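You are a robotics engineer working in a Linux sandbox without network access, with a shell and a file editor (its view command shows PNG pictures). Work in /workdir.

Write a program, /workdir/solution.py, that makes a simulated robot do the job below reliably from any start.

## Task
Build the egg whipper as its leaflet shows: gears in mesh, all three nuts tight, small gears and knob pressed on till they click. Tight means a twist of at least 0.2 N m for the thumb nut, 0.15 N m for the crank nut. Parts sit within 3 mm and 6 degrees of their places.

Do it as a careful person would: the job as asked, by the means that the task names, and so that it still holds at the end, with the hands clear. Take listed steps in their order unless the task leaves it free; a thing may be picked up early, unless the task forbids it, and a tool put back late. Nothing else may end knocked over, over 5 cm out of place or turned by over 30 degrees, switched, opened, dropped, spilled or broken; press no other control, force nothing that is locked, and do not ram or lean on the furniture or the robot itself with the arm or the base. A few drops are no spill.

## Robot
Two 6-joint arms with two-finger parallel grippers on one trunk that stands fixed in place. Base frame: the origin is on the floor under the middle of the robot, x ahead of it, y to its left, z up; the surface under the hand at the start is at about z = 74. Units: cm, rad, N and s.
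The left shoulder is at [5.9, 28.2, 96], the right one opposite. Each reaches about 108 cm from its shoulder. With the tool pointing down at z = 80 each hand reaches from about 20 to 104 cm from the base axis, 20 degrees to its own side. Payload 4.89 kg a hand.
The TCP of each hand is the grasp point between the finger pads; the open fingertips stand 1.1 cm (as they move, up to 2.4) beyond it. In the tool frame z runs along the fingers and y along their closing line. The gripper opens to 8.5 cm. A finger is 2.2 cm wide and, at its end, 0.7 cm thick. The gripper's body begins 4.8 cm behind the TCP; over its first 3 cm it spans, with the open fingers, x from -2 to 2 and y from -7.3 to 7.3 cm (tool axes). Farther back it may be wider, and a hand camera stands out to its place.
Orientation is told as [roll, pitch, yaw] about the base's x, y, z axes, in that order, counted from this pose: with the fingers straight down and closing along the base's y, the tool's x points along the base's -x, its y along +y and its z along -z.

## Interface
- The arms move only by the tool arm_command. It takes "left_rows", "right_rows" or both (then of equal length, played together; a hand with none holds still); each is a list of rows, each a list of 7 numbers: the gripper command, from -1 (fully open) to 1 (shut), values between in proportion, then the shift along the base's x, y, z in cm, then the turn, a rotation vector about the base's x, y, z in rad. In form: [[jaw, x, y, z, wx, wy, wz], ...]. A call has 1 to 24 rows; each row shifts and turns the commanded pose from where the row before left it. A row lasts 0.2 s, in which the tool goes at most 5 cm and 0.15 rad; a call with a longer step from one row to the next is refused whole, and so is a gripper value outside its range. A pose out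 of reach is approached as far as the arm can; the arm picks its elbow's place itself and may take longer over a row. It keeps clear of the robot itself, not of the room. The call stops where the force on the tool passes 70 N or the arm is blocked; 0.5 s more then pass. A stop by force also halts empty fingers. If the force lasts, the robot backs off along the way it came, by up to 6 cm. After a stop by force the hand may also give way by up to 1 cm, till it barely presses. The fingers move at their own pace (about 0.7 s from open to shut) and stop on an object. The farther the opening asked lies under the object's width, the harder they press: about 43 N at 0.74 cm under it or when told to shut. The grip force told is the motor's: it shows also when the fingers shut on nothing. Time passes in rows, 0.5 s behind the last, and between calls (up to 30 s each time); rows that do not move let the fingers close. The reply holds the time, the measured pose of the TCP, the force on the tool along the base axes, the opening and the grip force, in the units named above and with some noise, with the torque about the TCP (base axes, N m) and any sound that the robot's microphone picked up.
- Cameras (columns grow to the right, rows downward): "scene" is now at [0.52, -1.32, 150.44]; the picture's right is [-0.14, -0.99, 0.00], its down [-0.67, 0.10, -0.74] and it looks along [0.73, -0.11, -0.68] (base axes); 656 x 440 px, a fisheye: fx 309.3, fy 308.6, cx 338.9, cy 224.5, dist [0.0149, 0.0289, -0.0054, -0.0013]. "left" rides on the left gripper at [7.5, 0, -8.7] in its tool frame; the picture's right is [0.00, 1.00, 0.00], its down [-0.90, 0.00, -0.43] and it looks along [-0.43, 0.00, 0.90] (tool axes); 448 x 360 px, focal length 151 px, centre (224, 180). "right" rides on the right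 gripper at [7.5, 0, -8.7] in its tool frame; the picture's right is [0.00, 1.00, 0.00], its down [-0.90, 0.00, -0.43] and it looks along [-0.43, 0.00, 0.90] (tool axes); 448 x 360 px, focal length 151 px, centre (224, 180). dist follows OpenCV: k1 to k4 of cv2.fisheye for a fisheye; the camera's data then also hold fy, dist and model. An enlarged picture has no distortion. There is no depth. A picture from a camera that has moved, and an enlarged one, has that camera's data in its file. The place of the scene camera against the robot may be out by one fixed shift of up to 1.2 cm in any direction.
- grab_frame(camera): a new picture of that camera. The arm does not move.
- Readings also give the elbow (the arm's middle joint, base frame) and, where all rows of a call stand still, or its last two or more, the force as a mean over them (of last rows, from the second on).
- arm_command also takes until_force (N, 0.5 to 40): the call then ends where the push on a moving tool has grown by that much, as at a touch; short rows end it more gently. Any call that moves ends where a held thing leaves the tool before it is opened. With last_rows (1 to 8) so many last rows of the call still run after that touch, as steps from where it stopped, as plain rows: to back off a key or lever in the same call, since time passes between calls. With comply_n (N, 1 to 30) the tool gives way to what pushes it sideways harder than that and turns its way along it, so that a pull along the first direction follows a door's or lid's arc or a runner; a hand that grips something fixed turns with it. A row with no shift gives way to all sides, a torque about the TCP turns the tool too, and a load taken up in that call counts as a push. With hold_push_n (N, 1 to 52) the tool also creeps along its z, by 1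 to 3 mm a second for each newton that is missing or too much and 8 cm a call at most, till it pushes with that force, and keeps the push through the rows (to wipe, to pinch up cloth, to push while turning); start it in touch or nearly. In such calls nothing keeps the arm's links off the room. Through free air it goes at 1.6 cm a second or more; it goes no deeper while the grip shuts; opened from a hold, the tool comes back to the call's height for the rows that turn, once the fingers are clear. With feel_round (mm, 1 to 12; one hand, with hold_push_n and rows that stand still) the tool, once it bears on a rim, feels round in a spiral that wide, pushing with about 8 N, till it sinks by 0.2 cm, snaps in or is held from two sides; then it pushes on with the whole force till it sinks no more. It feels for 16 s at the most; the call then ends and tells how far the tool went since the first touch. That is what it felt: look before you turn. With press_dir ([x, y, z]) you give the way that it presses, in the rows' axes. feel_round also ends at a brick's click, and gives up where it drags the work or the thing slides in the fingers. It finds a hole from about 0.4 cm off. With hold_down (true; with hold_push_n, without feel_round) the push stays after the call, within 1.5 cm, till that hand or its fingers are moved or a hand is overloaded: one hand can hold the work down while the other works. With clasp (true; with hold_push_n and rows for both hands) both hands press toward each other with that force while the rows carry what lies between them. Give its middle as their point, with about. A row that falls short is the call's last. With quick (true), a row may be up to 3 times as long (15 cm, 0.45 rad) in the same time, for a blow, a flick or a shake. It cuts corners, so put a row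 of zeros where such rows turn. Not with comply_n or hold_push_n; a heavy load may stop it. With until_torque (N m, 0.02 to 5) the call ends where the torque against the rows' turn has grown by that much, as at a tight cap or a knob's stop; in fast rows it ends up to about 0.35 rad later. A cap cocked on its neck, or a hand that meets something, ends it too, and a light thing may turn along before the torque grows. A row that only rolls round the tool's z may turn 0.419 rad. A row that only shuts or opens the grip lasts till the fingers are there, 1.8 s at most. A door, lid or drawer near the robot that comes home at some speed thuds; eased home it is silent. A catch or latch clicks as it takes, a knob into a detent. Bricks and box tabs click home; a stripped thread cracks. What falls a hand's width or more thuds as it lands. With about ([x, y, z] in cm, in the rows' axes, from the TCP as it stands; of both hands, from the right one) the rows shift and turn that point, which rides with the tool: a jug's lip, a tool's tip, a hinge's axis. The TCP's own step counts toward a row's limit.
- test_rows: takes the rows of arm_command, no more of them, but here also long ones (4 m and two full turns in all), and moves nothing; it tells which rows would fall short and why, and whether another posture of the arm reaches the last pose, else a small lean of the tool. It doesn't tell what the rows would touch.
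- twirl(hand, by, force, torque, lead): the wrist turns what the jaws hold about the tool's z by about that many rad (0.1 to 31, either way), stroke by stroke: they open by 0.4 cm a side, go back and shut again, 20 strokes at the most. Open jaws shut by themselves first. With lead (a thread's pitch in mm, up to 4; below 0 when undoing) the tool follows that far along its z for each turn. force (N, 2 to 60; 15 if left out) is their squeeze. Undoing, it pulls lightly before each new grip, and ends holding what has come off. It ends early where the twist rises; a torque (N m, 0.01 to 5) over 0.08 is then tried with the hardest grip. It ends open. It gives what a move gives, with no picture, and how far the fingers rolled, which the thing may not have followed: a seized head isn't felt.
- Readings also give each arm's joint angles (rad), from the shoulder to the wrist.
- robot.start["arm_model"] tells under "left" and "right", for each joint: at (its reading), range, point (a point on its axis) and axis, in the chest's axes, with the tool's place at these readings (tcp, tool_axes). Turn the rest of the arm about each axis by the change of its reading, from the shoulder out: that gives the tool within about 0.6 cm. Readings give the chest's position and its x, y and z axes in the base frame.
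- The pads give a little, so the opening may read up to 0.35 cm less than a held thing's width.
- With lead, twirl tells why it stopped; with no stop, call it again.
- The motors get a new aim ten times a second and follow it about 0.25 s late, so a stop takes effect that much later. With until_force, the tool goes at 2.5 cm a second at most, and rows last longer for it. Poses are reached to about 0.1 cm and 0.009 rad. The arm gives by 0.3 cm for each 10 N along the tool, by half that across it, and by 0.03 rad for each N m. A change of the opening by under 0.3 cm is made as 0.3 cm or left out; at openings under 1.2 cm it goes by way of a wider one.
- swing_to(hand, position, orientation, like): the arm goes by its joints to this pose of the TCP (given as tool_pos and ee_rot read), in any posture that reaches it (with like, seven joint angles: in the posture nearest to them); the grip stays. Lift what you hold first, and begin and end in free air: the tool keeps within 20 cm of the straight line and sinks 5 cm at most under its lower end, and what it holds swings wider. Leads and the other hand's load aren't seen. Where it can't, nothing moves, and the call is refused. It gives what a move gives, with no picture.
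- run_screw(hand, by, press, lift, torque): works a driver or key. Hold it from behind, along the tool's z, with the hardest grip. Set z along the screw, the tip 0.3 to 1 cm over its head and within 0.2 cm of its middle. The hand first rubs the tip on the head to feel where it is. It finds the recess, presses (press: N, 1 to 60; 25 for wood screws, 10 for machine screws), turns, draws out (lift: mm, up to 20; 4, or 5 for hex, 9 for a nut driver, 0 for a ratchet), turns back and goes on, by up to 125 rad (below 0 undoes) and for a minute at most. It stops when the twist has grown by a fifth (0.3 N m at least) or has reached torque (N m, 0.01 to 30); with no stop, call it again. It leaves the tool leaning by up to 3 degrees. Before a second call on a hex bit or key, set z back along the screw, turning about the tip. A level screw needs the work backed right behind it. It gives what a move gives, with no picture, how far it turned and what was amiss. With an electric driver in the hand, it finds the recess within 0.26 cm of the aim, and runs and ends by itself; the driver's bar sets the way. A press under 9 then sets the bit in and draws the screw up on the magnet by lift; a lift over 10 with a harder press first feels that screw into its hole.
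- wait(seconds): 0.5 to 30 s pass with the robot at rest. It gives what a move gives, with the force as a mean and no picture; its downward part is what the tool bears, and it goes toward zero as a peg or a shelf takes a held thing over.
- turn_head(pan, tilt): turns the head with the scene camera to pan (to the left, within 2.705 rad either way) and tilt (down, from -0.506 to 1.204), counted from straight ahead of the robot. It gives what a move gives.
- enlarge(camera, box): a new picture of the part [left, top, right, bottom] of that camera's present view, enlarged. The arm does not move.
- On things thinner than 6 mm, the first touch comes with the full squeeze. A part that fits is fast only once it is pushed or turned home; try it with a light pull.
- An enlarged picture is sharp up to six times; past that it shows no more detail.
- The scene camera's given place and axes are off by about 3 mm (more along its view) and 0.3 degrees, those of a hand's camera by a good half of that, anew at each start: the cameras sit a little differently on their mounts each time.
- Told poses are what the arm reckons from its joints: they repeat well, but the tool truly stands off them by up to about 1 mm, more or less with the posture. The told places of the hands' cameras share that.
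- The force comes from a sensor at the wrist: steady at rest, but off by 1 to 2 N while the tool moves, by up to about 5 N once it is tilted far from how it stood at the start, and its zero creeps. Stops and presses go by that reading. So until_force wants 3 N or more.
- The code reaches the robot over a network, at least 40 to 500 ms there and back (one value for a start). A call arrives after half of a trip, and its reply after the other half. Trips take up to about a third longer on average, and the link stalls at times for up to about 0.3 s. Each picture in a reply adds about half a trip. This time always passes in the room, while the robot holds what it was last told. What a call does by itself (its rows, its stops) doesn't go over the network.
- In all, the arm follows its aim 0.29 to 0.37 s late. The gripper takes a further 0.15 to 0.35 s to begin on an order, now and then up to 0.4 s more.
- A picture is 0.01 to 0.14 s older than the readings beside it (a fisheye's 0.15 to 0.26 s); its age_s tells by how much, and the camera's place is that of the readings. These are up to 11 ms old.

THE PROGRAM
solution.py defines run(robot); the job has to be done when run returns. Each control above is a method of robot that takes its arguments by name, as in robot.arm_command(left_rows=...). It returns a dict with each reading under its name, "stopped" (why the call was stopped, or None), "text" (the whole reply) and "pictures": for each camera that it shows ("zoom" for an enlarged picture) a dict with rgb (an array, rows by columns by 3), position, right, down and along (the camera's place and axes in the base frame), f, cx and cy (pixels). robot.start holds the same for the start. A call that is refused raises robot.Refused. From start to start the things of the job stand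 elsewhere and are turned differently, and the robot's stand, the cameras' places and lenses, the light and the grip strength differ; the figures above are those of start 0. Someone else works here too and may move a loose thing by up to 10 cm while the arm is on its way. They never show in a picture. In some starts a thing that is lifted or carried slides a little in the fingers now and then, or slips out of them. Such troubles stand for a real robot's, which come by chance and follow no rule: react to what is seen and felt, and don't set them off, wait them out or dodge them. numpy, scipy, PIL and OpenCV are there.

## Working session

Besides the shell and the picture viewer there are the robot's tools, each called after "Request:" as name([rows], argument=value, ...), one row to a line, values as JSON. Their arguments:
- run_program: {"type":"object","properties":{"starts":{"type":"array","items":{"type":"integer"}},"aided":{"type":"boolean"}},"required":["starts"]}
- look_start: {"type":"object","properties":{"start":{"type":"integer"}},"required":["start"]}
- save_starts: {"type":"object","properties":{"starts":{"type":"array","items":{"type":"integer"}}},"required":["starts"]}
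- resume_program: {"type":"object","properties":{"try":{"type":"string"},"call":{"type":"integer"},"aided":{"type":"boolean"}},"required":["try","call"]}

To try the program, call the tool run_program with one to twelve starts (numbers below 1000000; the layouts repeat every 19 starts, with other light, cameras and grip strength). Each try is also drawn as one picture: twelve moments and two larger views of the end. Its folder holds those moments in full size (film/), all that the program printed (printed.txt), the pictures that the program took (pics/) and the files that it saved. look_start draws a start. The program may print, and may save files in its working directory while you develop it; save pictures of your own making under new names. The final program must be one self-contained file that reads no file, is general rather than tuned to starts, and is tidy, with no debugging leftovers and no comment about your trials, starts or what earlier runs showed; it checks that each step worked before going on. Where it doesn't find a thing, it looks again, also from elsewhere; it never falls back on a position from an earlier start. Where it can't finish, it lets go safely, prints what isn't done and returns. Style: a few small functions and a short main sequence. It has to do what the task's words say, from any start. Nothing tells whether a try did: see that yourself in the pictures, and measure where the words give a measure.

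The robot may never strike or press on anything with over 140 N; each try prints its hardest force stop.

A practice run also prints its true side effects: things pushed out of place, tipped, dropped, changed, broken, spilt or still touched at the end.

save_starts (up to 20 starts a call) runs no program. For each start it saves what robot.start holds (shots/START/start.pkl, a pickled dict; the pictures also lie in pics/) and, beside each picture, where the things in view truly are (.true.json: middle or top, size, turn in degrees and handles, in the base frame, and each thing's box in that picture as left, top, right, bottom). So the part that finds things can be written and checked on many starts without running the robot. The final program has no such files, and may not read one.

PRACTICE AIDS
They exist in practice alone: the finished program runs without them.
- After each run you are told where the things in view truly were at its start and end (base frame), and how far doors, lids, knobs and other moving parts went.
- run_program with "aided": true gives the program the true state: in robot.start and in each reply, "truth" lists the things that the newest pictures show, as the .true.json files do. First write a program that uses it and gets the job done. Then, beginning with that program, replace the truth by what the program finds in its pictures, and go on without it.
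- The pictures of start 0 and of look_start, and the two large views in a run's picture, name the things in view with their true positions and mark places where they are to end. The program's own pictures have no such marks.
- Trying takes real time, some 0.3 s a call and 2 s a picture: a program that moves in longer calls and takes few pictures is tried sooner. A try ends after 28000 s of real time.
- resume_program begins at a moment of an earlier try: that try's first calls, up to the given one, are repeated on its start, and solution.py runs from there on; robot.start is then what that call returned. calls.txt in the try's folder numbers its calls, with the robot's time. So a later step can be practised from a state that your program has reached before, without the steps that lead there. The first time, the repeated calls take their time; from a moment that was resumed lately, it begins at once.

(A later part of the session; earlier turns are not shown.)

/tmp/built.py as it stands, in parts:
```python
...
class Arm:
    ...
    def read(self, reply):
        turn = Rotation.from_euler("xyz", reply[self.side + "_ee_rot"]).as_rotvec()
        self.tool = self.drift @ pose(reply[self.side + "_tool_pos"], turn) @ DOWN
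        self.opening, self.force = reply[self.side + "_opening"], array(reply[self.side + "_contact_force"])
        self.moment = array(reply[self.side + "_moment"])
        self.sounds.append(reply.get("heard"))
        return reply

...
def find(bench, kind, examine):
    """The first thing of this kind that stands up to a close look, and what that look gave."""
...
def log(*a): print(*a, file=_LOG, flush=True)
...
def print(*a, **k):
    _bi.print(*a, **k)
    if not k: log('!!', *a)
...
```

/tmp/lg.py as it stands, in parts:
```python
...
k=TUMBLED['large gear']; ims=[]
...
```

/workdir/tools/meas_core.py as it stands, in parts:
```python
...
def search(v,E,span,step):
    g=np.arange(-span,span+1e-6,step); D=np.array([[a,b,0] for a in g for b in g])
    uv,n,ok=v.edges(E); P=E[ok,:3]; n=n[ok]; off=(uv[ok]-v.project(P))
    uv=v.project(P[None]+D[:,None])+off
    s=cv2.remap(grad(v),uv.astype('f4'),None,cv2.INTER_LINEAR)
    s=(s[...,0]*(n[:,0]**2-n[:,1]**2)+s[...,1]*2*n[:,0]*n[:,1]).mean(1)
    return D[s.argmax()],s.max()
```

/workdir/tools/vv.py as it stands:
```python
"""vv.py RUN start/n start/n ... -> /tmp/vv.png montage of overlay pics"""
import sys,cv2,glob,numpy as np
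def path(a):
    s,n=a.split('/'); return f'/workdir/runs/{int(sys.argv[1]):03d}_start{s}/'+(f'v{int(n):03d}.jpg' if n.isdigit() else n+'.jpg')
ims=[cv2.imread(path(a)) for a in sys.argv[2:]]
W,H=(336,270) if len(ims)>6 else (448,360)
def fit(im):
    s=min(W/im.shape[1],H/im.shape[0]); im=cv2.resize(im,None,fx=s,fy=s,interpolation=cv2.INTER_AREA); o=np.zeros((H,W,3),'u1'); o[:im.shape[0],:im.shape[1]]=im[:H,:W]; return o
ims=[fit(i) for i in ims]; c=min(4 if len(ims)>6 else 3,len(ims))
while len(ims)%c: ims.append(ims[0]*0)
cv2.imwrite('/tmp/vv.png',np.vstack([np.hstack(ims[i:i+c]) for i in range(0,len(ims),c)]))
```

Request:
run_program(starts=[101,102,103,104,105,106,107,108,109,110])

```text
start 101: the program ran to its end; ended at 1276 s after 568 calls; force stops 0; side effects: none; picture: runs/035_start101/film.png
truly, at the start (base frame, cm): whipper base middle [68.1, -5.3, 81.2], turned -96.0 degrees; whipper bowl middle [65.6, -25.0, 77.8], turned -90.0 degrees; gear deck middle [55.5, 17.4, 76.1], turned -12.0 degrees; bridge plate middle [81.5, 20.2, 75.8], turned -90.0 degrees; beater middle [88.2, -45.8, 78.2], turned 54.0 degrees; beater middle [69.9, -42.2, 78.2], turned -156.0 degrees; large gear middle [87.1, -11.6, 78.5], turned 44.0 degrees; spacer sleeve middle [79.7, 35.0, 75.3], turned 26.0 degrees; spacer sleeve middle [61.2, 38.6, 75.3], turned 101.0 degrees; crank arm middle [85.0, 4.2, 75.2], turned 100.0 degrees; funnel middle [83.5, -36.7, 80.1], turned -106.0 degrees; yolk strainer middle [104.9, -46.2, 74.9], turned -63.0 degrees; small gear middle [45.8, -31.1, 74.8], turned -163.0 degrees; small gear middle [96.7, -37.4, 74.8], turned 75.0 degrees; thumb nut middle [42.0, 29.9, 74.8], turned 18.0 degrees; thumb nut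 middle [60.1, 30.8, 74.8], turned 78.0 degrees
truly, at the end (base frame, cm): whipper base middle [68.1, -5.3, 81.2], turned -96.0 degrees; whipper bowl middle [68.7, -5.4, 79.4], turned -77.0 degrees; gear deck middle [68.8, -5.4, 84.5], turned -96.0 degrees; bridge plate middle [70.6, -5.5, 86.8], turned -96.0 degrees; beater middle [66.6, -7.3, 81.5], turned -101.0 degrees; beater middle [66.9, -3.1, 81.5], turned 9.0 degrees; large gear middle [72.5, -2.2, 88.3], turned 92.0 degrees; spacer sleeve middle [67.8, -13.6, 85.1], turned 30.0 degrees; spacer sleeve middle [69.5, 2.8, 85.1], turned 98.0 degrees; crank arm middle [72.0, 0.4, 92.0], turned 102.0 degrees; funnel middle [71.4, -9.1, 86.1], turned -99.0 degrees; yolk strainer middle [71.4, -9.2, 89.4], turned -61.0 degrees; small gear middle [66.9, -3.1, 85.4], turned -1.0 degrees; small gear middle [66.6, -7.3, 85.4], turned -108.0 degrees; thumb nut middle [67.9, -13.5, 88.0], turned -15.0 degrees; thumb nut middle [69.6, 2.8, 88.0], turned 47.0 degrees
Trouble: the small gear has moved.
The egg whipper is built.

start 102: the program ran to its end; ended at 1168 s after 485 calls; force stops 0; side effects: none; picture: runs/035_start102/film.png
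truly, at the start (base frame, cm): whipper base middle [52.5, -5.0, 81.2], turned -172.0 degrees; whipper bowl middle [46.7, -23.9, 77.8], turned 18.0 degrees; gear deck middle [38.1, 23.9, 76.0], turned 78.0 degrees; bridge plate middle [64.7, 21.3, 75.8], turned -96.0 degrees; beater middle [83.6, -30.7, 78.2], turned 99.0 degrees; beater middle [37.0, -37.6, 78.2], turned -140.0 degrees; large gear middle [73.6, -9.2, 78.5], turned 13.0 degrees; spacer sleeve middle [47.1, 38.1, 75.3], turned -176.0 degrees; spacer sleeve middle [71.9, 32.7, 75.3], turned -27.0 degrees; crank arm middle [67.1, 3.2, 75.2], turned 82.0 degrees; funnel middle [79.7, -48.6, 77.3], turned 151.0 degrees; yolk strainer middle [93.6, -43.3, 74.9], turned -134.0 degrees; small gear middle [64.2, -24.3, 74.8], turned -6.0 degrees; small gear middle [61.9, -41.4, 74.8], turned 144.0 degrees; thumb nut middle [79.4, 29.4, 74.8], turned -37.0 degrees; thumb nut middle [46.0, 46.4, 74.8], turned -1.0 degrees
truly, at the end (base frame, cm): whipper base middle [52.5, -5.0, 81.2], turned -172.0 degrees; whipper bowl middle [52.5, -5.7, 79.4], turned -5.0 degrees; gear deck middle [52.6, -5.6, 84.5], turned -172.0 degrees; bridge plate middle [52.8, -7.4, 86.8], turned -172.0 degrees; beater middle [50.3, -4.0, 81.5], turned 105.0 degrees; beater middle [54.5, -3.3, 81.5], turned -142.0 degrees; large gear middle [56.5, -8.5, 88.3], turned -65.0 degrees; spacer sleeve middle [60.7, -4.5, 85.1], turned -176.0 degrees; spacer sleeve middle [44.4, -6.7, 85.1], turned -28.0 degrees; crank arm middle [58.9, -7.5, 92.0], turned 23.0 degrees; funnel middle [49.5, -9.0, 86.1], turned 157.0 degrees; yolk strainer middle [49.5, -9.0, 89.4], turned -140.0 degrees; small gear middle [54.5, -3.3, 85.4], turned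 -2.0 degrees; small gear middle [50.3, -4.0, 85.4], turned 161.0 degrees; thumb nut middle [44.5, -6.7, 88.0], turned -60.0 degrees; thumb nut middle [60.7, -4.4, 88.0], turned -34.0 degrees
The egg whipper is built.

start 103: the program ran to its end; ended at 1199 s after 507 calls; force stops 0; side effects: none; picture: runs/035_start103/film.png
truly, at the start (base frame, cm): whipper base middle [71.0, -1.4, 81.2], turned -91.0 degrees; whipper bowl middle [70.2, -21.1, 77.8], turned -85.0 degrees; gear deck middle [66.9, 25.7, 76.6], turned -86.0 degrees; bridge plate middle [79.9, 26.6, 75.8], turned -86.0 degrees; beater middle [90.3, -28.3, 78.2], turned -171.0 degrees; beater middle [90.6, -13.8, 78.2], turned -76.0 degrees; large gear middle [84.5, 8.7, 78.5], turned -92.0 degrees; spacer sleeve middle [61.2, 40.6, 75.3], turned 33.0 degrees; spacer sleeve middle [57.6, 10.8, 75.3], turned 94.0 degrees; crank arm middle [42.3, 6.4, 75.2], turned 84.0 degrees; funnel middle [58.3, -35.1, 77.3], turned 9.0 degrees; yolk strainer middle [95.3, -46.1, 74.9], turned -176.0 degrees; small gear middle [53.9, -15.7, 74.8], turned 163.0 degrees; small gear middle [66.7, -33.5, 74.8], turned -122.0 degrees; thumb nut middle [54.4, 38.3, 74.8], turned -71.0 degrees; thumb nut middle [91.1, 25.0, 74.8], turned 115.0 degrees
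truly, at the end (base frame, cm): whipper base middle [71.0, -1.5, 81.2], turned -91.0 degrees; whipper bowl middle [71.5, -1.5, 79.4], turned -54.0 degrees; gear deck middle [71.7, -1.5, 84.5], turned -91.0 degrees; bridge plate middle [73.5, -1.5, 86.8], turned -91.0 degrees; beater middle [69.7, 0.7, 81.5], turned 67.0 degrees; beater middle [69.7, -3.5, 81.5], turned 98.0 degrees; large gear middle [75.2, 2.0, 88.3], turned -86.0 degrees; spacer sleeve middle [71.5, -9.6, 85.1], turned 30.0 degrees; spacer sleeve middle [71.8, 6.7, 85.1], turned 97.0 degrees; crank arm middle [74.7, 4.6, 92.0], turned 101.0 degrees; funnel middle [74.5, -4.9, 86.1], turned 70.0 degrees; yolk strainer middle [74.5, -5.0, 89.4], turned -170.0 degrees; small gear middle [69.7, 0.7, 85.4], turned 40.0 degrees; small gear middle [69.7, -3.5, 85.4], turned 10.0 degrees; thumb nut middle [71.5, -9.7, 88.0], turned -107.0 degrees; thumb nut middle [71.7, 6.7, 88.0], turned 87.0 degrees
The egg whipper is built.

start 104: the program ran to its end; ended at 1251 s after 502 calls; force stops 0; side effects: none; picture: runs/035_start104/film.png
truly, at the start (base frame, cm): whipper base middle [59.4, -4.1, 81.2], turned -94.0 degrees; whipper bowl middle [46.4, -24.0, 77.8], turned -99.0 degrees; gear deck middle [43.1, 35.4, 75.2], turned 91.0 degrees; bridge plate middle [75.5, 20.7, 75.8], turned -84.0 degrees; beater middle [58.3, -24.4, 78.2], turned 122.0 degrees; beater middle [86.8, -42.7, 78.2], turned -118.0 degrees; large gear middle [75.1, -4.5, 78.5], turned -104.0 degrees; spacer sleeve middle [67.1, 38.3, 75.3], turned 139.0 degrees; spacer sleeve middle [41.4, 2.3, 75.3], turned -105.0 degrees; crank arm middle [76.3, 5.1, 75.2], turned -161.0 degrees; funnel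 middle [63.0, -32.4, 77.3], turned -100.0 degrees; yolk strainer middle [79.0, -48.6, 74.9], turned -90.0 degrees; small gear middle [42.0, -36.2, 74.8], turned -105.0 degrees; small gear middle [94.7, -34.9, 74.8], turned 160.0 degrees; thumb nut middle [45.0, 22.4, 74.8], turned 167.0 degrees; thumb nut middle [61.8, 43.4, 74.8], turned 6.0 degrees
truly, at the end (base frame, cm): whipper base middle [59.4, -4.1, 81.2], turned -94.0 degrees; whipper bowl middle [60.0, -4.2, 79.4], turned -91.0 degrees; gear deck middle [60.1, -4.2, 84.5], turned -94.0 degrees; bridge plate middle [61.9, -4.3, 86.8], turned -94.0 degrees; beater middle [58.0, -6.1, 81.5], turned 112.0 degrees; beater middle [58.3, -1.9, 81.5], turned -112.0 degrees; large gear middle [63.8, -0.9, 88.3], turned -161.0 degrees; spacer sleeve middle [59.4, -12.4, 85.1], turned 135.0 degrees; spacer sleeve middle [60.7, 4.0, 85.1], turned -108.0 degrees; crank arm middle [63.1, 1.6, 92.0], turned 106.0 degrees; funnel middle [62.8, -7.9, 86.1], turned -25.0 degrees; yolk strainer middle [62.8, -7.9, 89.4], turned -92.0 degrees; small gear middle [58.3, -1.9, 85.4], turned -116.0 degrees; small gear middle [58.0, -6.1, 85.4], turned -171.0 degrees; thumb nut middle [59.4, -12.4, 88.0], turned 137.0 degrees; thumb nut middle [60.7, 4.0, 88.0], turned -15.0 degrees
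The egg whipper is built.

start 105: the program ran to its end; ended at 1525 s after 716 calls; force stops 0; side effects: none; picture: runs/035_start105/film.png
truly, at the start (base frame, cm): whipper base middle [63.8, -5.3, 81.2], turned -86.0 degrees; whipper bowl middle [45.1, -15.9, 77.8], turned 125.0 degrees; gear deck middle [67.0, 18.9, 76.6], turned -94.0 degrees; bridge plate middle [80.1, 18.0, 75.8], turned -94.0 degrees; beater middle [58.4, -20.7, 78.2], turned 60.0 degrees; beater middle [90.0, -34.1, 78.2], turned -100.0 degrees; large gear middle [81.1, -10.4, 78.5], turned 118.0 degrees; spacer sleeve middle [48.4, 16.5, 75.3], turned -46.0 degrees; spacer sleeve middle [55.4, 21.8, 75.3], turned 131.0 degrees; crank arm middle [83.2, 2.8, 75.2], turned -86.0 degrees; funnel middle [44.1, -37.9, 77.3], turned -175.0 degrees; yolk strainer middle [84.5, -50.3, 74.9], turned -68.0 degrees; small gear middle [59.6, -34.0, 74.8], turned -27.0 degrees; small gear middle [97.2, -46.0, 74.8], turned -21.0 degrees; thumb nut middle [88.8, 20.4, 74.8], turned 0.0 degrees; thumb nut middle [93.7, 29.0, 74.8], turned 63.0 degrees
truly, at the end (base frame, cm): whipper base middle [63.8, -5.3, 81.2], turned -86.0 degrees; whipper bowl middle [64.4, -5.3, 79.4], turned 155.0 degrees; gear deck middle [64.5, -5.2, 84.5], turned -86.0 degrees; bridge plate middle [80.1, 18.0, 75.8], turned -94.0 degrees; beater middle [62.3, -3.3, 81.6], turned 54.0 degrees; beater middle [62.6, -7.5, 81.6], turned -52.0 degrees; large gear middle [81.1, -10.4, 78.5], turned 118.0 degrees; spacer sleeve middle [48.4, 16.5, 75.3], turned -46.0 degrees; spacer sleeve middle [55.4, 21.8, 75.3], turned 131.0 degrees; crank arm middle [83.2, 2.8, 75.2], turned -86.0 degrees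; funnel middle [44.1, -37.9, 77.3], turned -175.0 degrees; yolk strainer middle [84.5, -50.3, 74.9], turned -68.0 degrees; small gear middle [62.3, -3.3, 85.4], turned -26.0 degrees; small gear middle [69.6, -8.2, 84.6], turned -36.0 degrees; thumb nut middle [88.8, 20.4, 74.8], turned 0.0 degrees; thumb nut middle [93.7, 29.0, 74.8], turned 63.0 degrees
Trouble: the right arm stopped: stopped in row 12 (right hand): the held thing left the tool; the commanded pose is now the measured one.
Trouble: the small gear cannot be found.
Trouble: the small gear cannot be found.
Trouble: the small gear cannot be found.
Trouble: the small gear cannot be found.
Trouble: the small gear cannot be found.
Trouble: the small gear cannot be found.
Trouble: the small gear cannot be found.
Trouble: the small gear cannot be found.
Trouble: the small gear cannot be found.
Not done: the small gear is not mounted, the large gear is not mounted, the sleeve is not mounted, the sleeve is not mounted, the bridge is not mounted, the thumb nut is not mounted, the thumb nut is not mounted, the crank is not mounted, the crank nut is not mounted, the knob is not mounted, the funnel is not mounted, the strainer is not mounted.

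start 106: the program ran to its end; ended at 1207 s after 499 calls; force stops 0; side effects: none; picture: runs/035_start106/film.png
truly, at the start (base frame, cm): whipper base middle [50.6, -5.2, 81.2], turned 97.0 degrees; whipper bowl middle [58.7, -26.8, 77.8], turned -113.0 degrees; gear deck middle [34.9, 29.4, 76.1], turned 123.0 degrees; bridge plate middle [70.0, 15.7, 75.8], turned -98.0 degrees; beater middle [41.7, -20.9, 78.2], turned -37.0 degrees; beater middle [82.2, -53.3, 78.2], turned -159.0 degrees; large gear middle [66.2, -7.7, 78.5], turned 112.0 degrees; spacer sleeve middle [33.4, 0.5, 75.3], turned -152.0 degrees; spacer sleeve middle [58.6, 32.9, 75.3], turned -19.0 degrees; crank arm middle [78.1, 20.7, 75.2], turned -102.0 degrees; funnel middle [74.0, -38.8, 80.1], turned -92.0 degrees; yolk strainer middle [88.6, -41.3, 74.9], turned -117.0 degrees; small gear middle [60.5, -40.7, 74.8], turned 134.0 degrees; small gear middle [87.2, -31.7, 74.8], turned -80.0 degrees; thumb nut middle [77.2, 29.9, 74.8], turned -132.0 degrees; thumb nut middle [65.8, 34.8, 74.8], turned 163.0 degrees
truly, at the end (base frame, cm): whipper base middle [50.6, -5.2, 81.2], turned 97.0 degrees; whipper bowl middle [49.9, -5.3, 79.4], turned -103.0 degrees; gear deck middle [50.1, -5.3, 84.5], turned 97.0 degrees; bridge plate middle [48.2, -5.5, 86.8], turned 97.0 degrees; beater middle [51.7, -3.0, 81.5], turned 130.0 degrees; beater middle [52.3, -7.2, 81.5], turned 78.0 degrees; large gear middle [47.1, -9.2, 88.3], turned 112.0 degrees; spacer sleeve middle [51.0, -13.4, 85.1], turned -150.0 degrees; spacer sleeve middle [49.0, 2.9, 85.1], turned -23.0 degrees; crank arm middle [48.1, -11.6, 92.0], turned -67.0 degrees; funnel middle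 [46.6, -2.2, 86.1], turned -84.0 degrees; yolk strainer middle [46.6, -2.1, 89.4], turned -113.0 degrees; small gear middle [52.3, -7.2, 85.4], turned 3.0 degrees; small gear middle [51.7, -3.0, 85.4], turned 63.0 degrees; thumb nut middle [49.0, 2.9, 88.0], turned -171.0 degrees; thumb nut middle [51.0, -13.4, 88.0], turned 123.0 degrees
The egg whipper is built.

start 107: the program ran to its end; ended at 1295 s after 532 calls; force stops 0; side effects: none; picture: runs/035_start107/film.png
truly, at the start (base frame, cm): whipper base middle [48.5, -9.6, 81.2], turned -11.0 degrees; whipper bowl middle [59.7, -33.3, 77.8], turned -98.0 degrees; gear deck middle [47.8, 11.4, 76.6], turned 13.0 degrees; bridge plate middle [64.9, 11.8, 75.8], turned -94.0 degrees; beater middle [73.5, -31.3, 79.0], turned -88.0 degrees; beater middle [60.4, -46.6, 78.2], turned -164.0 degrees; large gear middle [66.6, -16.8, 78.5], turned 99.0 degrees; spacer sleeve middle [44.9, 25.6, 75.3], turned 147.0 degrees; spacer sleeve middle [68.4, 25.1, 75.3], turned 32.0 degrees; crank arm middle [74.7, -2.1, 75.2], turned 70.0 degrees; funnel middle [92.9, -46.0, 77.3], turned 175.0 degrees; yolk strainer middle [93.2, -36.4, 74.9], turned -135.0 degrees; small gear middle [36.3, -27.6, 74.8], turned -119.0 degrees; small gear middle [84.3, -36.3, 74.8], turned 48.0 degrees; thumb nut middle [70.4, 37.7, 74.8], turned -78.0 degrees; thumb nut middle [65.5, 36.9, 74.8], turned 91.0 degrees
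truly, at the end (base frame, cm): whipper base middle [48.5, -9.6, 81.2], turned -11.0 degrees; whipper bowl middle [48.6, -8.9, 79.4], turned -151.0 degrees; gear deck middle [48.6, -9.0, 84.5], turned -11.0 degrees; bridge plate middle [49.0, -7.2, 86.8], turned -11.0 degrees; beater middle [46.1, -10.6, 81.5], turned 11.0 degrees; beater middle [50.3, -11.3, 81.5], turned 135.0 degrees; large gear middle [45.8, -5.0, 88.3], turned -174.0 degrees; spacer sleeve middle [40.5, -7.4, 85.1], turned 152.0 degrees; spacer sleeve middle [56.6, -10.5, 85.1], turned 37.0 degrees; crank arm middle [43.2, -5.3, 92.0], turned -174.0 degrees; funnel middle [52.7, -6.8, 86.1], turned 165.0 degrees; yolk strainer middle [52.7, -6.7, 89.4], turned -148.0 degrees; small gear middle [46.1, -10.6, 85.4], turned -21.0 degrees; small gear middle [50.3, -11.3, 85.4], turned -38.0 degrees; thumb nut middle [56.6, -10.5, 88.0], turned -97.0 degrees; thumb nut middle [40.5, -7.5, 88.0], turned 55.0 degrees
Trouble: the right arm stopped: stopped in row 3 (right hand): the held thing left the tool; the commanded pose is now the measured one.
The egg whipper is built.

start 108: the program ran to its end; ended at 1511 s after 616 calls; force stops 9, the hardest at 106 N; side effects: none; picture: runs/035_start108/film.png
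truly, at the start (base frame, cm): whipper base middle [52.0, -2.4, 81.2], turned 173.0 degrees; whipper bowl middle [63.6, -30.5, 77.8], turned -75.0 degrees; gear deck middle [62.7, 18.9, 76.6], turned -88.0 degrees; bridge plate middle [75.8, 19.5, 75.8], turned -88.0 degrees; beater middle [52.5, -15.7, 78.2], turned -44.0 degrees; beater middle [87.3, -54.8, 78.2], turned 1.0 degrees; large gear middle [73.5, -4.5, 78.5], turned 104.0 degrees; spacer sleeve middle [40.4, 25.2, 75.3], turned 117.0 degrees; spacer sleeve middle [52.4, 14.7, 75.3], turned -93.0 degrees; crank arm middle [65.3, 31.9, 75.2], turned -178.0 degrees; funnel middle [96.2, -32.3, 77.3], turned 74.0 degrees; yolk strainer middle [96.7, -45.7, 74.9], turned 126.0 degrees; small gear middle [49.0, -42.0, 74.8], turned -108.0 degrees; small gear middle [45.1, -27.2, 74.8], turned -104.0 degrees; thumb nut middle [49.0, 43.4, 74.8], turned -64.0 degrees; thumb nut middle [45.4, 13.7, 74.8], turned -89.0 degrees
truly, at the end (base frame, cm): whipper base middle [52.1, -2.3, 81.2], turned 173.0 degrees; whipper bowl middle [52.1, -3.0, 79.4], turned -128.0 degrees; gear deck middle [52.1, -3.0, 84.5], turned 173.0 degrees; bridge plate middle [51.8, -4.8, 86.8], turned 173.0 degrees; beater middle [54.4, -1.2, 81.5], turned 135.0 degrees; large gear middle [55.1, -6.8, 88.3], turned -68.0 degrees; spacer sleeve middle [43.9, -1.9, 85.1], turned 113.0 degrees; spacer sleeve middle [60.1, -4.1, 85.1], turned -87.0 degrees; crank arm middle [57.6, -5.9, 92.0], turned 19.0 degrees; funnel middle [96.2, -32.3, 77.3], turned 74.0 degrees; yolk strainer middle [96.7, -45.7, 74.9], turned 126.0 degrees; small gear middle [50.2, -0.7, 85.4], turned 61.0 degrees; small gear middle [54.4, -1.2, 85.4],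 turned 63.0 degrees; thumb nut middle [60.1, -4.0, 88.0], turned -97.0 degrees; thumb nut middle [43.9, -1.9, 88.0], turned -113.0 degrees; crank nut middle [55.1, -6.8, 92.5], turned -93.0 degrees
Trouble: the large gear has slid out of the grip.
Trouble: the knob has moved.
Trouble: the left arm stopped: stopped in row 1 (left hand): the force on the tool passed its limit at 81 N (the readings are from after the stop); the commanded pose is now the measured one.
Trouble: the left arm stopped: stopped in row 1 (left hand): the force on the tool passed its limit at 106 N (the readings are from after the stop); the commanded pose is now the measured one.
Trouble: the left arm stopped: stopped in row 1 (left hand): the force on the tool passed its limit at 80 N (the readings are from after the stop); the commanded pose is now the measured one.
Trouble: the left arm stopped: stopped in row 1 (left hand): the force on the tool passed its limit at 104 N (the readings are from after the stop); the commanded pose is now the measured one.
Trouble: the left arm stopped: stopped in row 1 (left hand): the force on the tool passed its limit at 102 N (the readings are from after the stop); the commanded pose is now the measured one.
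Trouble: the left arm stopped: stopped in row 1 (left hand): the force on the tool passed its limit at 103 N (the readings are from after the stop); the commanded pose is now the measured one.
Trouble: the left arm stopped: stopped in row 1 (left hand): the force on the tool passed its limit at 105 N (the readings are from after the stop); the commanded pose is now the measured one.
Trouble: the left arm stopped: stopped in row 1 (left hand): the force on the tool passed its limit at 80 N (the readings are from after the stop); the commanded pose is now the measured one.
Trouble: the left arm stopped: stopped in row 1 (left hand): the force on the tool passed its limit at 81 N (the readings are from after the stop); the commanded pose is now the measured one.
Not done: the knob is not mounted, the funnel is not mounted, the strainer is not mounted.

start 109: the program ran to its end; ended at 1226 s after 502 calls; force stops 0; side effects: none; picture: runs/035_start109/film.png
truly, at the start (base frame, cm): whipper base middle [66.6, -2.3, 81.2], turned -89.0 degrees; whipper bowl middle [63.1, -30.4, 77.8], turned -84.0 degrees; gear deck middle [59.0, 41.6, 75.2], turned -21.0 degrees; bridge plate middle [75.2, 19.8, 75.8], turned -91.0 degrees; beater middle [85.3, -24.9, 78.2], turned -69.0 degrees; beater middle [103.0, -33.2, 78.2], turned 174.0 degrees; large gear middle [80.2, -12.1, 78.5], turned -86.0 degrees; spacer sleeve middle [46.4, 0.1, 75.3], turned -154.0 degrees; spacer sleeve middle [50.4, 12.2, 75.3], turned -8.0 degrees; crank arm middle [81.8, 5.6, 75.2], turned 6.0 degrees; funnel middle [77.5, -34.3, 80.1], turned -90.0 degrees; yolk strainer middle [86.9, -37.7, 74.9], turned 92.0 degrees; small gear middle [41.9, -20.9, 74.8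], turned -178.0 degrees; small gear middle [45.7, -10.0, 74.8], turned 53.0 degrees; thumb nut middle [93.2, 31.7, 74.8], turned -59.0 degrees; thumb nut middle [71.0, 43.4, 74.8], turned 7.0 degrees
truly, at the end (base frame, cm): whipper base middle [66.6, -2.3, 81.2], turned -89.0 degrees; whipper bowl middle [67.2, -2.3, 79.4], turned -66.0 degrees; gear deck middle [67.3, -2.3, 84.5], turned -89.0 degrees; bridge plate middle [69.1, -2.2, 86.8], turned -89.0 degrees; beater middle [65.3, -0.2, 81.5], turned -23.0 degrees; beater middle [65.4, -4.5, 81.5], turned 173.0 degrees; large gear middle [70.7, 1.2, 88.3], turned 18.0 degrees; spacer sleeve middle [67.2, 5.9, 85.1], turned -166.0 degrees; spacer sleeve middle [67.4, -10.5, 85.1], turned -8.0 degrees; crank arm middle [69.8, 3.7, 92.0], turned 110.0 degrees; funnel middle [70.4, -5.7, 86.1], turned -89.0 degrees; yolk strainer middle [70.4, -5.7, 89.4], turned 72.0 degrees; small gear middle [65.3, -0.2, 85.4], turned -130.0 degrees; small gear middle [65.4, -4.5, 85.4], turned 34.0 degrees; thumb nut middle [67.4, -10.5, 88.0], turned -86.0 degrees; thumb nut middle [67.2, 5.9, 88.0], turned -29.0 degrees
The egg whipper is built.

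start 110: the program ran to its end; ended at 1307 s after 562 calls; force stops 0; side effects: none; picture: runs/035_start110/film.png
truly, at the start (base frame, cm): whipper base middle [61.1, -6.4, 81.2], turned -90.0 degrees; whipper bowl middle [59.7, -24.8, 77.8], turned -91.0 degrees; gear deck middle [48.4, 17.8, 76.2], turned -7.0 degrees; bridge plate middle [72.3, 20.0, 75.8], turned -93.0 degrees; beater middle [70.9, -37.9, 78.2], turned -122.0 degrees; beater middle [93.4, -30.6, 78.2], turned 5.0 degrees; large gear middle [83.0, -11.2, 78.5], turned -82.0 degrees; spacer sleeve middle [79.8, 31.8, 75.3], turned 71.0 degrees; spacer sleeve middle [68.6, 41.8, 75.3], turned 90.0 degrees; crank arm middle [74.5, 3.1, 75.2], turned 97.0 degrees; funnel middle [79.7, -34.3, 80.1], turned -94.0 degrees; yolk strainer middle [44.0, -35.6, 74.9], turned 50.0 degrees; small gear middle [41.2, -3.0, 74.8], turned -154.0 degrees; small gear middle [101.1, -42.4, 74.8], turned -114.0 degrees; thumb nut middle [82.2, 21.7, 74.8], turned -46.0 degrees; thumb nut middle [48.5, 37.1, 74.8], turned 54.0 degrees
truly, at the end (base frame, cm): whipper base middle [61.1, -6.3, 81.2], turned -90.0 degrees; whipper bowl middle [61.6, -6.3, 79.4], turned -82.0 degrees; gear deck middle [61.8, -6.3, 84.5], turned -90.0 degrees; bridge plate middle [63.5, -6.3, 86.8], turned -90.0 degrees; beater middle [59.8, -8.4, 81.5], turned 69.0 degrees; large gear middle [65.2, -2.8, 88.3], turned -76.0 degrees; spacer sleeve middle [61.7, 1.9, 85.1], turned 72.0 degrees; spacer sleeve middle [61.8, -14.5, 85.1], turned 85.0 degrees; crank arm middle [64.3, -0.3, 92.0], turned 108.0 degrees; funnel middle [64.7, -9.7, 86.1], turned -95.0 degrees; yolk strainer middle [64.8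, -9.8, 89.4], turned 53.0 degrees; small gear middle [59.7, -4.2, 85.4], turned 54.0 degrees; small gear middle [59.8, -8.4, 85.4], turned 30.0 degrees; thumb nut middle [61.7, 1.9, 88.0], turned -75.0 degrees; thumb nut middle [61.7, -14.5, 88.0], turned 20.0 degrees; crank nut middle [65.2, -2.8, 92.5], turned 60.0 degrees
Trouble: the deck has moved.
The egg whipper is built.
```

```bash
cd /workdir && awk '/step 14 knob/,0' runs/035_start108/log.txt | grep -v " wait " | sed -E 's/ d=\[[^]]*\]//; s/ dyaw.*//; s/ +/ /g; s/\[ /[/g; s/(\.[0-9]{2})[0-9]/\1/g; s/ M=\[[^]]*\]//; s/ fit knob//' | cut -c1-120 | head -34; grep stock runs/035_start108/log.txt | cut -c1-500; cat > tools/calls.py <<'E'
"""calls.py RUN START SIDE FROM TO: poses and forces"""
import re,sys
run,s,side,a,b=sys.argv[1:]
t=open(f'/workdir/runs/{int(run):03d}_start{s}/full.txt').read()
for part in re.split(r'\n(?=#\d+ )',t):
    n,name=part.split()[:2]
    if int(a)<=int(n[1:])<=int(b) and name!='enlarge':
        g=lambda k:(re.search(side+'_'+k+r': (.*)',part) or [0,''])[1]
        print(n,name[:5],g('tool_pos'),g('ee_rot'),'F',g('contact_force'),'M',g('moment'),g('opening'),(re.search('stopped.{60}',part) or [''])[0])
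E
```

```text
-- step 14 knob call 386
 v164 n=1 sup=0.63 at [70.18 4.49 75.14] tilt=[-0.99 0.12]
 v165 n=1 sup=0.83 at [67.34 4.93 75.14] tilt=[0.99 -0.12]
 v166 n=1 sup=0.53 at [68.23 4.68 73.99] tilt=[0. 0.]
 v167 n=1 sup=0.49 at [65.89 5.02 75.14] tilt=[0.99 -0.12 ]
 v168 n=1 sup=0.48 at [68.76 4.79 75.14] tilt=[-0.99 0.09]
 v169 n=1 sup=0.85 at [67.34 4.92 75.15] tilt=[0.99 -0.12]
 v170 n=1 sup=0.82 at [70.21 4.61 75.15] tilt=[-0.99 0.12]
 v171 n=1 sup=0.33 at [69.85 4.03 74.00] tilt=[-0. 0.]
 v172 overview
 pick left knob [67.34 4.92 75.15] tilt 39
 v173 n=2 sup=0.00 at [67.34 4.92 75.15] tilt=[0.99 -0.12]
 v174 n=1 sup=0.00 at [67.34 4.92 75.15] tilt=[0.99 -0.12]
!! Trouble: the knob has moved.
-- step 14 knob call 405
 v175 n=1 sup=0.03 at [71.55 0.33 74. ] tilt=[-0. -0.]
 v176 n=1 sup=0.02 at [72.02 -0.93 75.15 ] tilt=[-0.27 0.95]
 v177 n=1 sup=0.04 at [71.05 2.28 75.15 ] tilt=[0.22 -0.97]
 v178 n=1 sup=0.02 at [71.44 2.28 74. ] tilt=[-0. -0.]
 v179 n=1 sup=0.01 at [71.55 2.67 75.15 ] tilt=[0.02 -0.99]
 v180 n=1 sup=0.05 at [71.64 -0.67 75.15 ] tilt=[-0.02 0.99]
 v181 n=1 sup=0.02 at [70.51 0.85 75.15 ] tilt=[0.48 0.87 ]
 v182 n=1 sup=0.03 at [72.16 3.85 75.15 ] tilt=[-0.49 -0.86]
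 v183 n=1 sup=0.00 at [72.02 4.73 74. ] tilt=[-0. 0.]
 v184 n=1 sup=0.17 at [63.69 6.37 74.00] tilt=[-0. -0.]
 v185 n=1 sup=0.38 at [77.39 15.31 75.14] tilt=[0.99 0.02]
 v186 n=1 sup=0.43 at [79.87 14.08 75.14] tilt=[-0.99 0.04]
 v187 n=1 sup=0.23 at [78.24 20.32 75.15] tilt=[0.04 -0.99]
 v188 n=1 sup=0.18 at [78.41 15.71 75.14] tilt=[-0.01 0.99]
 v189 n=1 sup=0.14 at [77.12 14.26 74.00] tilt=[0. -0.]
 v190 n=1 sup=0.35 at [78.82 13.14 75.14] tilt=[-0.15 0.98]
 v191 n=1 sup=0.32 at [78.20 15.91 75.14] tilt=[0.21 -0.97]
 v192 overview
 v193 n=1 sup=0.52 at [61.76 7.54 74.00] tilt=[-0. 0.]
stock rack(77,-28) beater(52,-16) beater(87,-55) base(52,-3) deck(63,19) bridge(74,19) large gear(73,-4) small gear(45,-27) small gear(49,-42) funnel(96,-32) bowl(63,-30) leaflet(85,-5) egg tray(68,-52) strainer(96,-46) crank(68,32) thumb nut(49,43) thumb nut(45,14) sleeve(52,15) sleeve(40,25) crank nut(83,28) knob(67,5) head [1.175 0.39 ]
```

```bash
cd /workdir && python3 tools/calls.py 35 108 left 386 460 | cut -c1-170; awk '/step 14 knob/,0' runs/035_start108/log.txt | grep "pick\|overview\|Trouble" | cut -c1-90 | head -12; python3 tools/vv.py 35 108/172 108/169 108/173 108/175 108/192 108/193
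```

```text
#387 arm_c [75.55, 2.08, 87.01] [-0.005, 0.002, -0.3] F [-1.1, 0.4, -0.4] M [-0.08, -0.15, 0.01] 4.03 
#394 arm_c [37.93, 52.9, 111.93] [0.002, -0.004, 0.004] F [-0.6, 0.3, -0.4] M [-0.03, -0.07, -0.02] 4.03 
#395 turn_ [37.97, 52.93, 111.96] [0.004, 0.0, 0.004] F [-0.6, 0.3, -0.6] M [-0.04, -0.08, -0.02] 4.03 
#402 arm_c [70.19, 4.55, 81.8] [0.0, 0.682, -0.124] F [-0.5, -0.4, -0.8] M [0.09, 0.05, -0.05] 4.03 
#404 wait [70.2, 4.59, 81.78] [0.0, 0.682, -0.124] F [-0.4, -0.1, -0.3] M [0.06, 0.02, -0.03] 4.03 
#405 wait [70.2, 4.59, 81.78] [0.0, 0.682, -0.124] F [-0.3, -0.3, -0.9] M [0.08, 0.08, -0.04] 4.03 
#406 arm_c [76.04, 3.74, 87.03] [0.0, 0.004, -0.118] F [-0.9, -0.1, -1.1] M [-0.01, -0.12, -0.03] 4.03 
#408 arm_c [79.02, -0.55, 87.35] [-0.004, -0.002, -0.119] F [-1.5, 0.5, -0.5] M [-0.07, -0.2, -0.01] 4.03 
#415 arm_c [76.15, 3.87, 87.01] [0.0, 0.002, -0.126] F [-0.3, 0.1, -0.9] M [-0.03, -0.05, -0.02] 4.03 
#417 arm_c [71.21, 5.56, 87.46] [-0.002, -0.002, -0.126] F [-0.9, 0.0, -0.9] M [0.02, -0.12, -0.01] 4.03 
#419 arm_c [85.3, 13.53, 87.05] [-0.002, 0.003, -0.119] F [-1.3, 0.2, -0.5] M [-0.05, -0.17, -0.02] 4.03 
#424 arm_c [38.05, 52.94, 112.0] [0.0, -0.002, 0.0] F [-0.8, 0.0, -0.7] M [0.0, -0.09, -0.01] 4.03 
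#425 turn_ [38.07, 52.94, 112.0] [0.002, 0.002, 0.0] F [-1.2, 0.3, -0.9] M [-0.05, -0.16, -0.01] 4.03 
#432 arm_c [66.77, 0.42, 87.19] [-0.006, -0.302, -0.796] F [-1.6, 0.5, -0.5] M [-0.15, -0.21, 0.05] 4.03 
#440 arm_c [38.03, 52.82, 111.85] [-0.007, -0.002, -0.002] F [-1.0, -0.3, -0.3] M [0.05, -0.12, -0.01] 4.03 
#441 turn_ [38.05, 52.85, 111.9] [-0.003, 0.002, 0.0] F [-1.0, 0.0, -0.3] M [0.01, -0.13, 0.0] 4.03 
#448 arm_c [62.98, 6.23, 82.87] [-0.079, 0.825, -0.859] F [-19.1, 15.6, 45.4] M [-2.37, 0.54, -1.14] 4.14 
#450 arm_c [63.34, 6.13, 82.73] [-0.113, 0.803, -0.901] F [0.2, 3.7, 5.0] M [-0.28, 0.11, -0.07] 3.99 stopped in row 1 (left hand): the force on the tool passed its limi
#451 wait [63.29, 6.19, 82.83] [-0.094, 0.813, -0.878] F [-0.4, 3.6, 8.5] M [-0.44, 0.16, -0.12] 3.99 
#452 wait [63.29, 6.19, 82.83] [-0.094, 0.813, -0.878] F [-0.1, 3.7, 8.5] M [-0.42, 0.19, -0.1] 3.99 
#453 arm_c [66.93, 0.58, 87.2] [0.002, -0.292, -0.758] F [-1.3, 0.9, -0.4] M [-0.15, -0.16, 0.03] 4.03 
#460 arm_c [37.99, 52.93, 111.99] [-0.007, -0.007, -0.002] F [-0.8, 0.5, -0.7] M [-0.08, -0.1, -0.01] 4.03 
  v172 overview
  pick left knob [67.341  4.929 75.156] tilt 39
!! Trouble: the knob has moved.
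  v192 overview
  v202 overview
  pick left knob [61.063  8.394 75.177] tilt 49
!! Trouble: the left arm stopped: stopped in row 1 (left hand): the force on the tool pass
  v212 overview
  pick left knob [61.111  8.345 75.157] tilt 49
!! Trouble: the left arm stopped: stopped in row 1 (left hand): the force on the tool pass
  v222 overview
  pick left knob [61.13   8.364 75.169] tilt 49
```

View /tmp/vv.png

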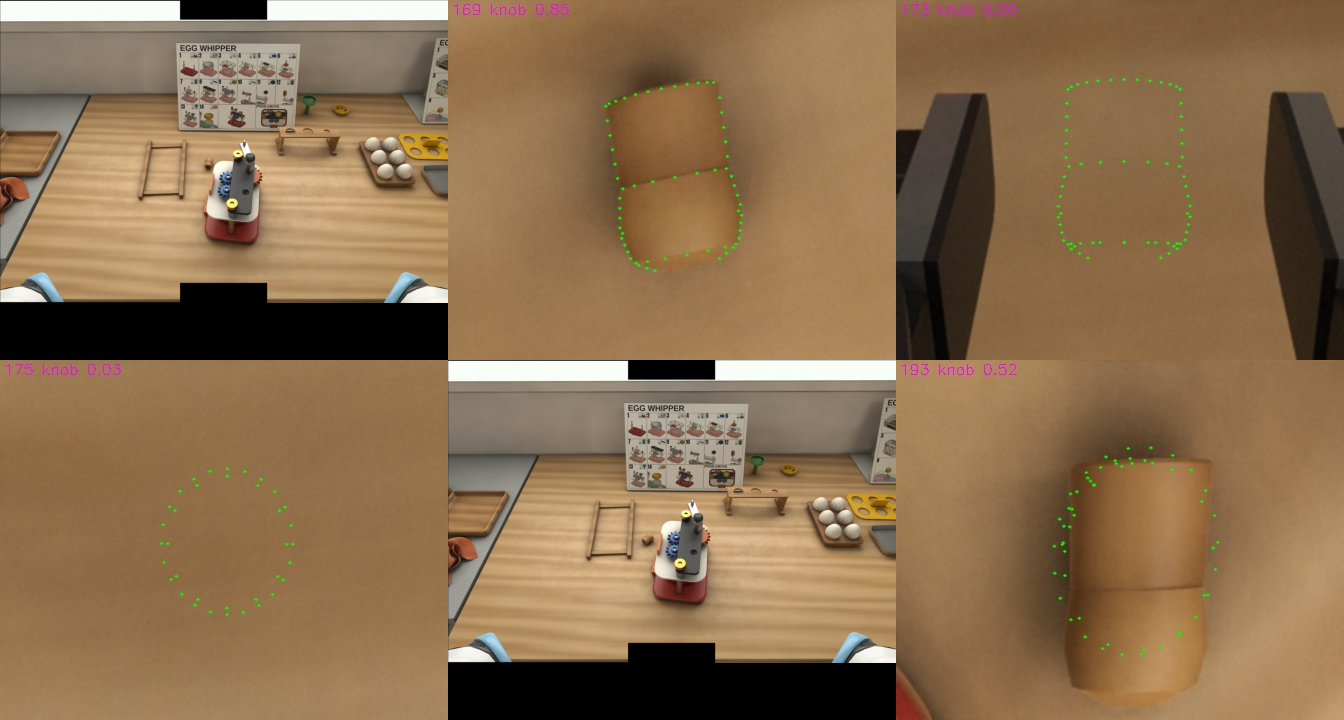

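```bash
cd /workdir && awk '/step 5 small/,0' runs/035_start105/log.txt | grep -v " wait " | sed -E 's/ d=\[[^]]*\]//; s/ dyaw.*//; s/ +/ /g; s/\[ /[/g; s/(\.[0-9]{2})[0-9]/\1/g; s/ M=\[[^]]*\]//; s/ fit small gear//' | cut -c1-110 | grep -v "sup=0.[0-4]" | head -24; grep -h "left the tool" runs/02[458]_*/log.txt runs/03[45]_*/log.txt | wc -l; python3 - <<'E'
import re,glob
for d in sorted(glob.glob('/workdir/runs/02[458]_*')+glob.glob('/workdir/runs/03[45]_*')):
    try: L=open(d+'/log.txt').read(); t=open(d+'/full.txt').read()
    except: continue
    b=re.search(r' base\((-?\d+),(-?\d+)\)',L)
    for part in re.split(r'\n(?=#\d+ )',t):
        m=re.search(r'stopped in row (\d+) \((\w+) hand\): the held thing left',part)
        if m:
            n=part.split()[0]; k=re.findall(r'-- step \d+ ([a-z ]+) call',L[:L.find(n+' ')])
            p=eval(re.search(m[2]+r'_tool_pos: (.*)',part)[1])
            print(d[14:],k[-1:], 'row',m[1],'z %.0f'%p[2],'from base %.0f'%(((p[0]-int(b[1]))**2+(p[1]-int(b[2]))**2)**.5))
E
```

```text
-- step 5 small gear call 154
 v063 n=1 sup=0.92 at [97.24 -45.89 73.96] tilt=[0. 0.]
 v064 overview
 pick right small gear [97.24 -45.89 73.96] tilt 11
 v065 n=2 sup=0.77 at [97.27 -45.89 74.01] tilt=[0. 0.]
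 v066 n=1 sup=0.72 at [97.30 -45.91 74.00] tilt=[0.00 -0.00]
 v067 n=1 sup=0.75 at [97.25 -45.92 74.04] tilt=[0.00 0.00]
 v068 n=1 sup=0.75 at [97.27 -45.91 74.03] tilt=[0.00 -0.00]
 v069 n=1 sup=0.83 at [97.41 -45.99 74.03 ] tilt=[-0.08 0.04]
 held open=1.71
 v070 n=1 sup=0.76 at [97.30 -45.9 77.02] tilt=[0.00 -0.00]
 v071 n=1 sup=0.76 at [97.26 -45.89 77.05] tilt=[0.00 -0.00]
 v072 n=1 sup=0.76 at [97.26 -45.89 77.05] tilt=[0.01 -0.00]
 v073 n=1 sup=0.63 at [97.52 -45.91 77.22] tilt=[-0.36 0.04]
 v074 n=1 sup=0.77 at [49.42 -23.45 75.93] tilt=[-0.00 0.00]
 v075 n=1 sup=0.74 at [49.40 -23.44 75.95] tilt=[0.00 0.00]
 v076 n=1 sup=0.76 at [49.40 -23.44 75.95] tilt=[0.00 0.00]
 v077 n=1 sup=0.81 at [49.63 -23.48 75.84] tilt=[-0.06 0.00]
 #177 r356 arm_c {'until_force': 5.0} z=77.77 F=[1.3 -1.2 1. ] open=1.71 stopped in row 10 (right hand): FORCE
 set down at [49.46 -23.47 74. ] axis [0. 0. 1.]
 v078 n=1 sup=1.00 at [49.49 -23.42 74.04] tilt=[-0. 0.]
 v079 n=1 sup=1.00 at [49.49 -23.42 74.04] tilt=[-0. 0.]
 pick right small gear [49.49 -23.42 74.04] tilt 0
 v080 n=2 sup=0.86 at [49.47 -23.43 74.02] tilt=[-0. -0.]
42
024_start14 ['thumb nut'] row 5 z 93 from base 9
024_start3 ['small gear'] row 8 z 93 from base 2
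025_start38 ['crank nut'] row 7 z 87 from base 46
025_start39 ['small gear'] row 8 z 93 from base 10
025_start42 ['crank nut'] row 4 z 89 from base 15
025_start43 ['beater'] row 12 z 99 from base 21
025_start43 ['small gear'] row 4 z 92 from base 16
025_start45 ['beater'] row 7 z 99 from base 30
025_start45 ['beater'] row 4 z 97 from base 35
025_start52 ['small gear'] row 4 z 94 from base 31
028_start69 ['thumb nut'] row 5 z 80 from base 51
028_start72 ['knob'] row 4 z 90 from base 21
028_start75 ['bridge'] row 4 z 91 from base 30
028_start76 ['crank'] row 6 z 92 from base 9
034_start91 ['small gear'] row 7 z 91 from base 9
034_start95 ['small gear'] row 11 z 92 from base 10
034_start95 ['small gear'] row 5 z 81 from base 31
034_start97 ['thumb nut'] row 6 z 89 from base 49
034_start98 ['large gear'] row 5 z 94 from base 12
035_start105 ['small gear'] row 12 z 92 from base 6
035_start107 ['crank'] row 3 z 88 from base 23
```

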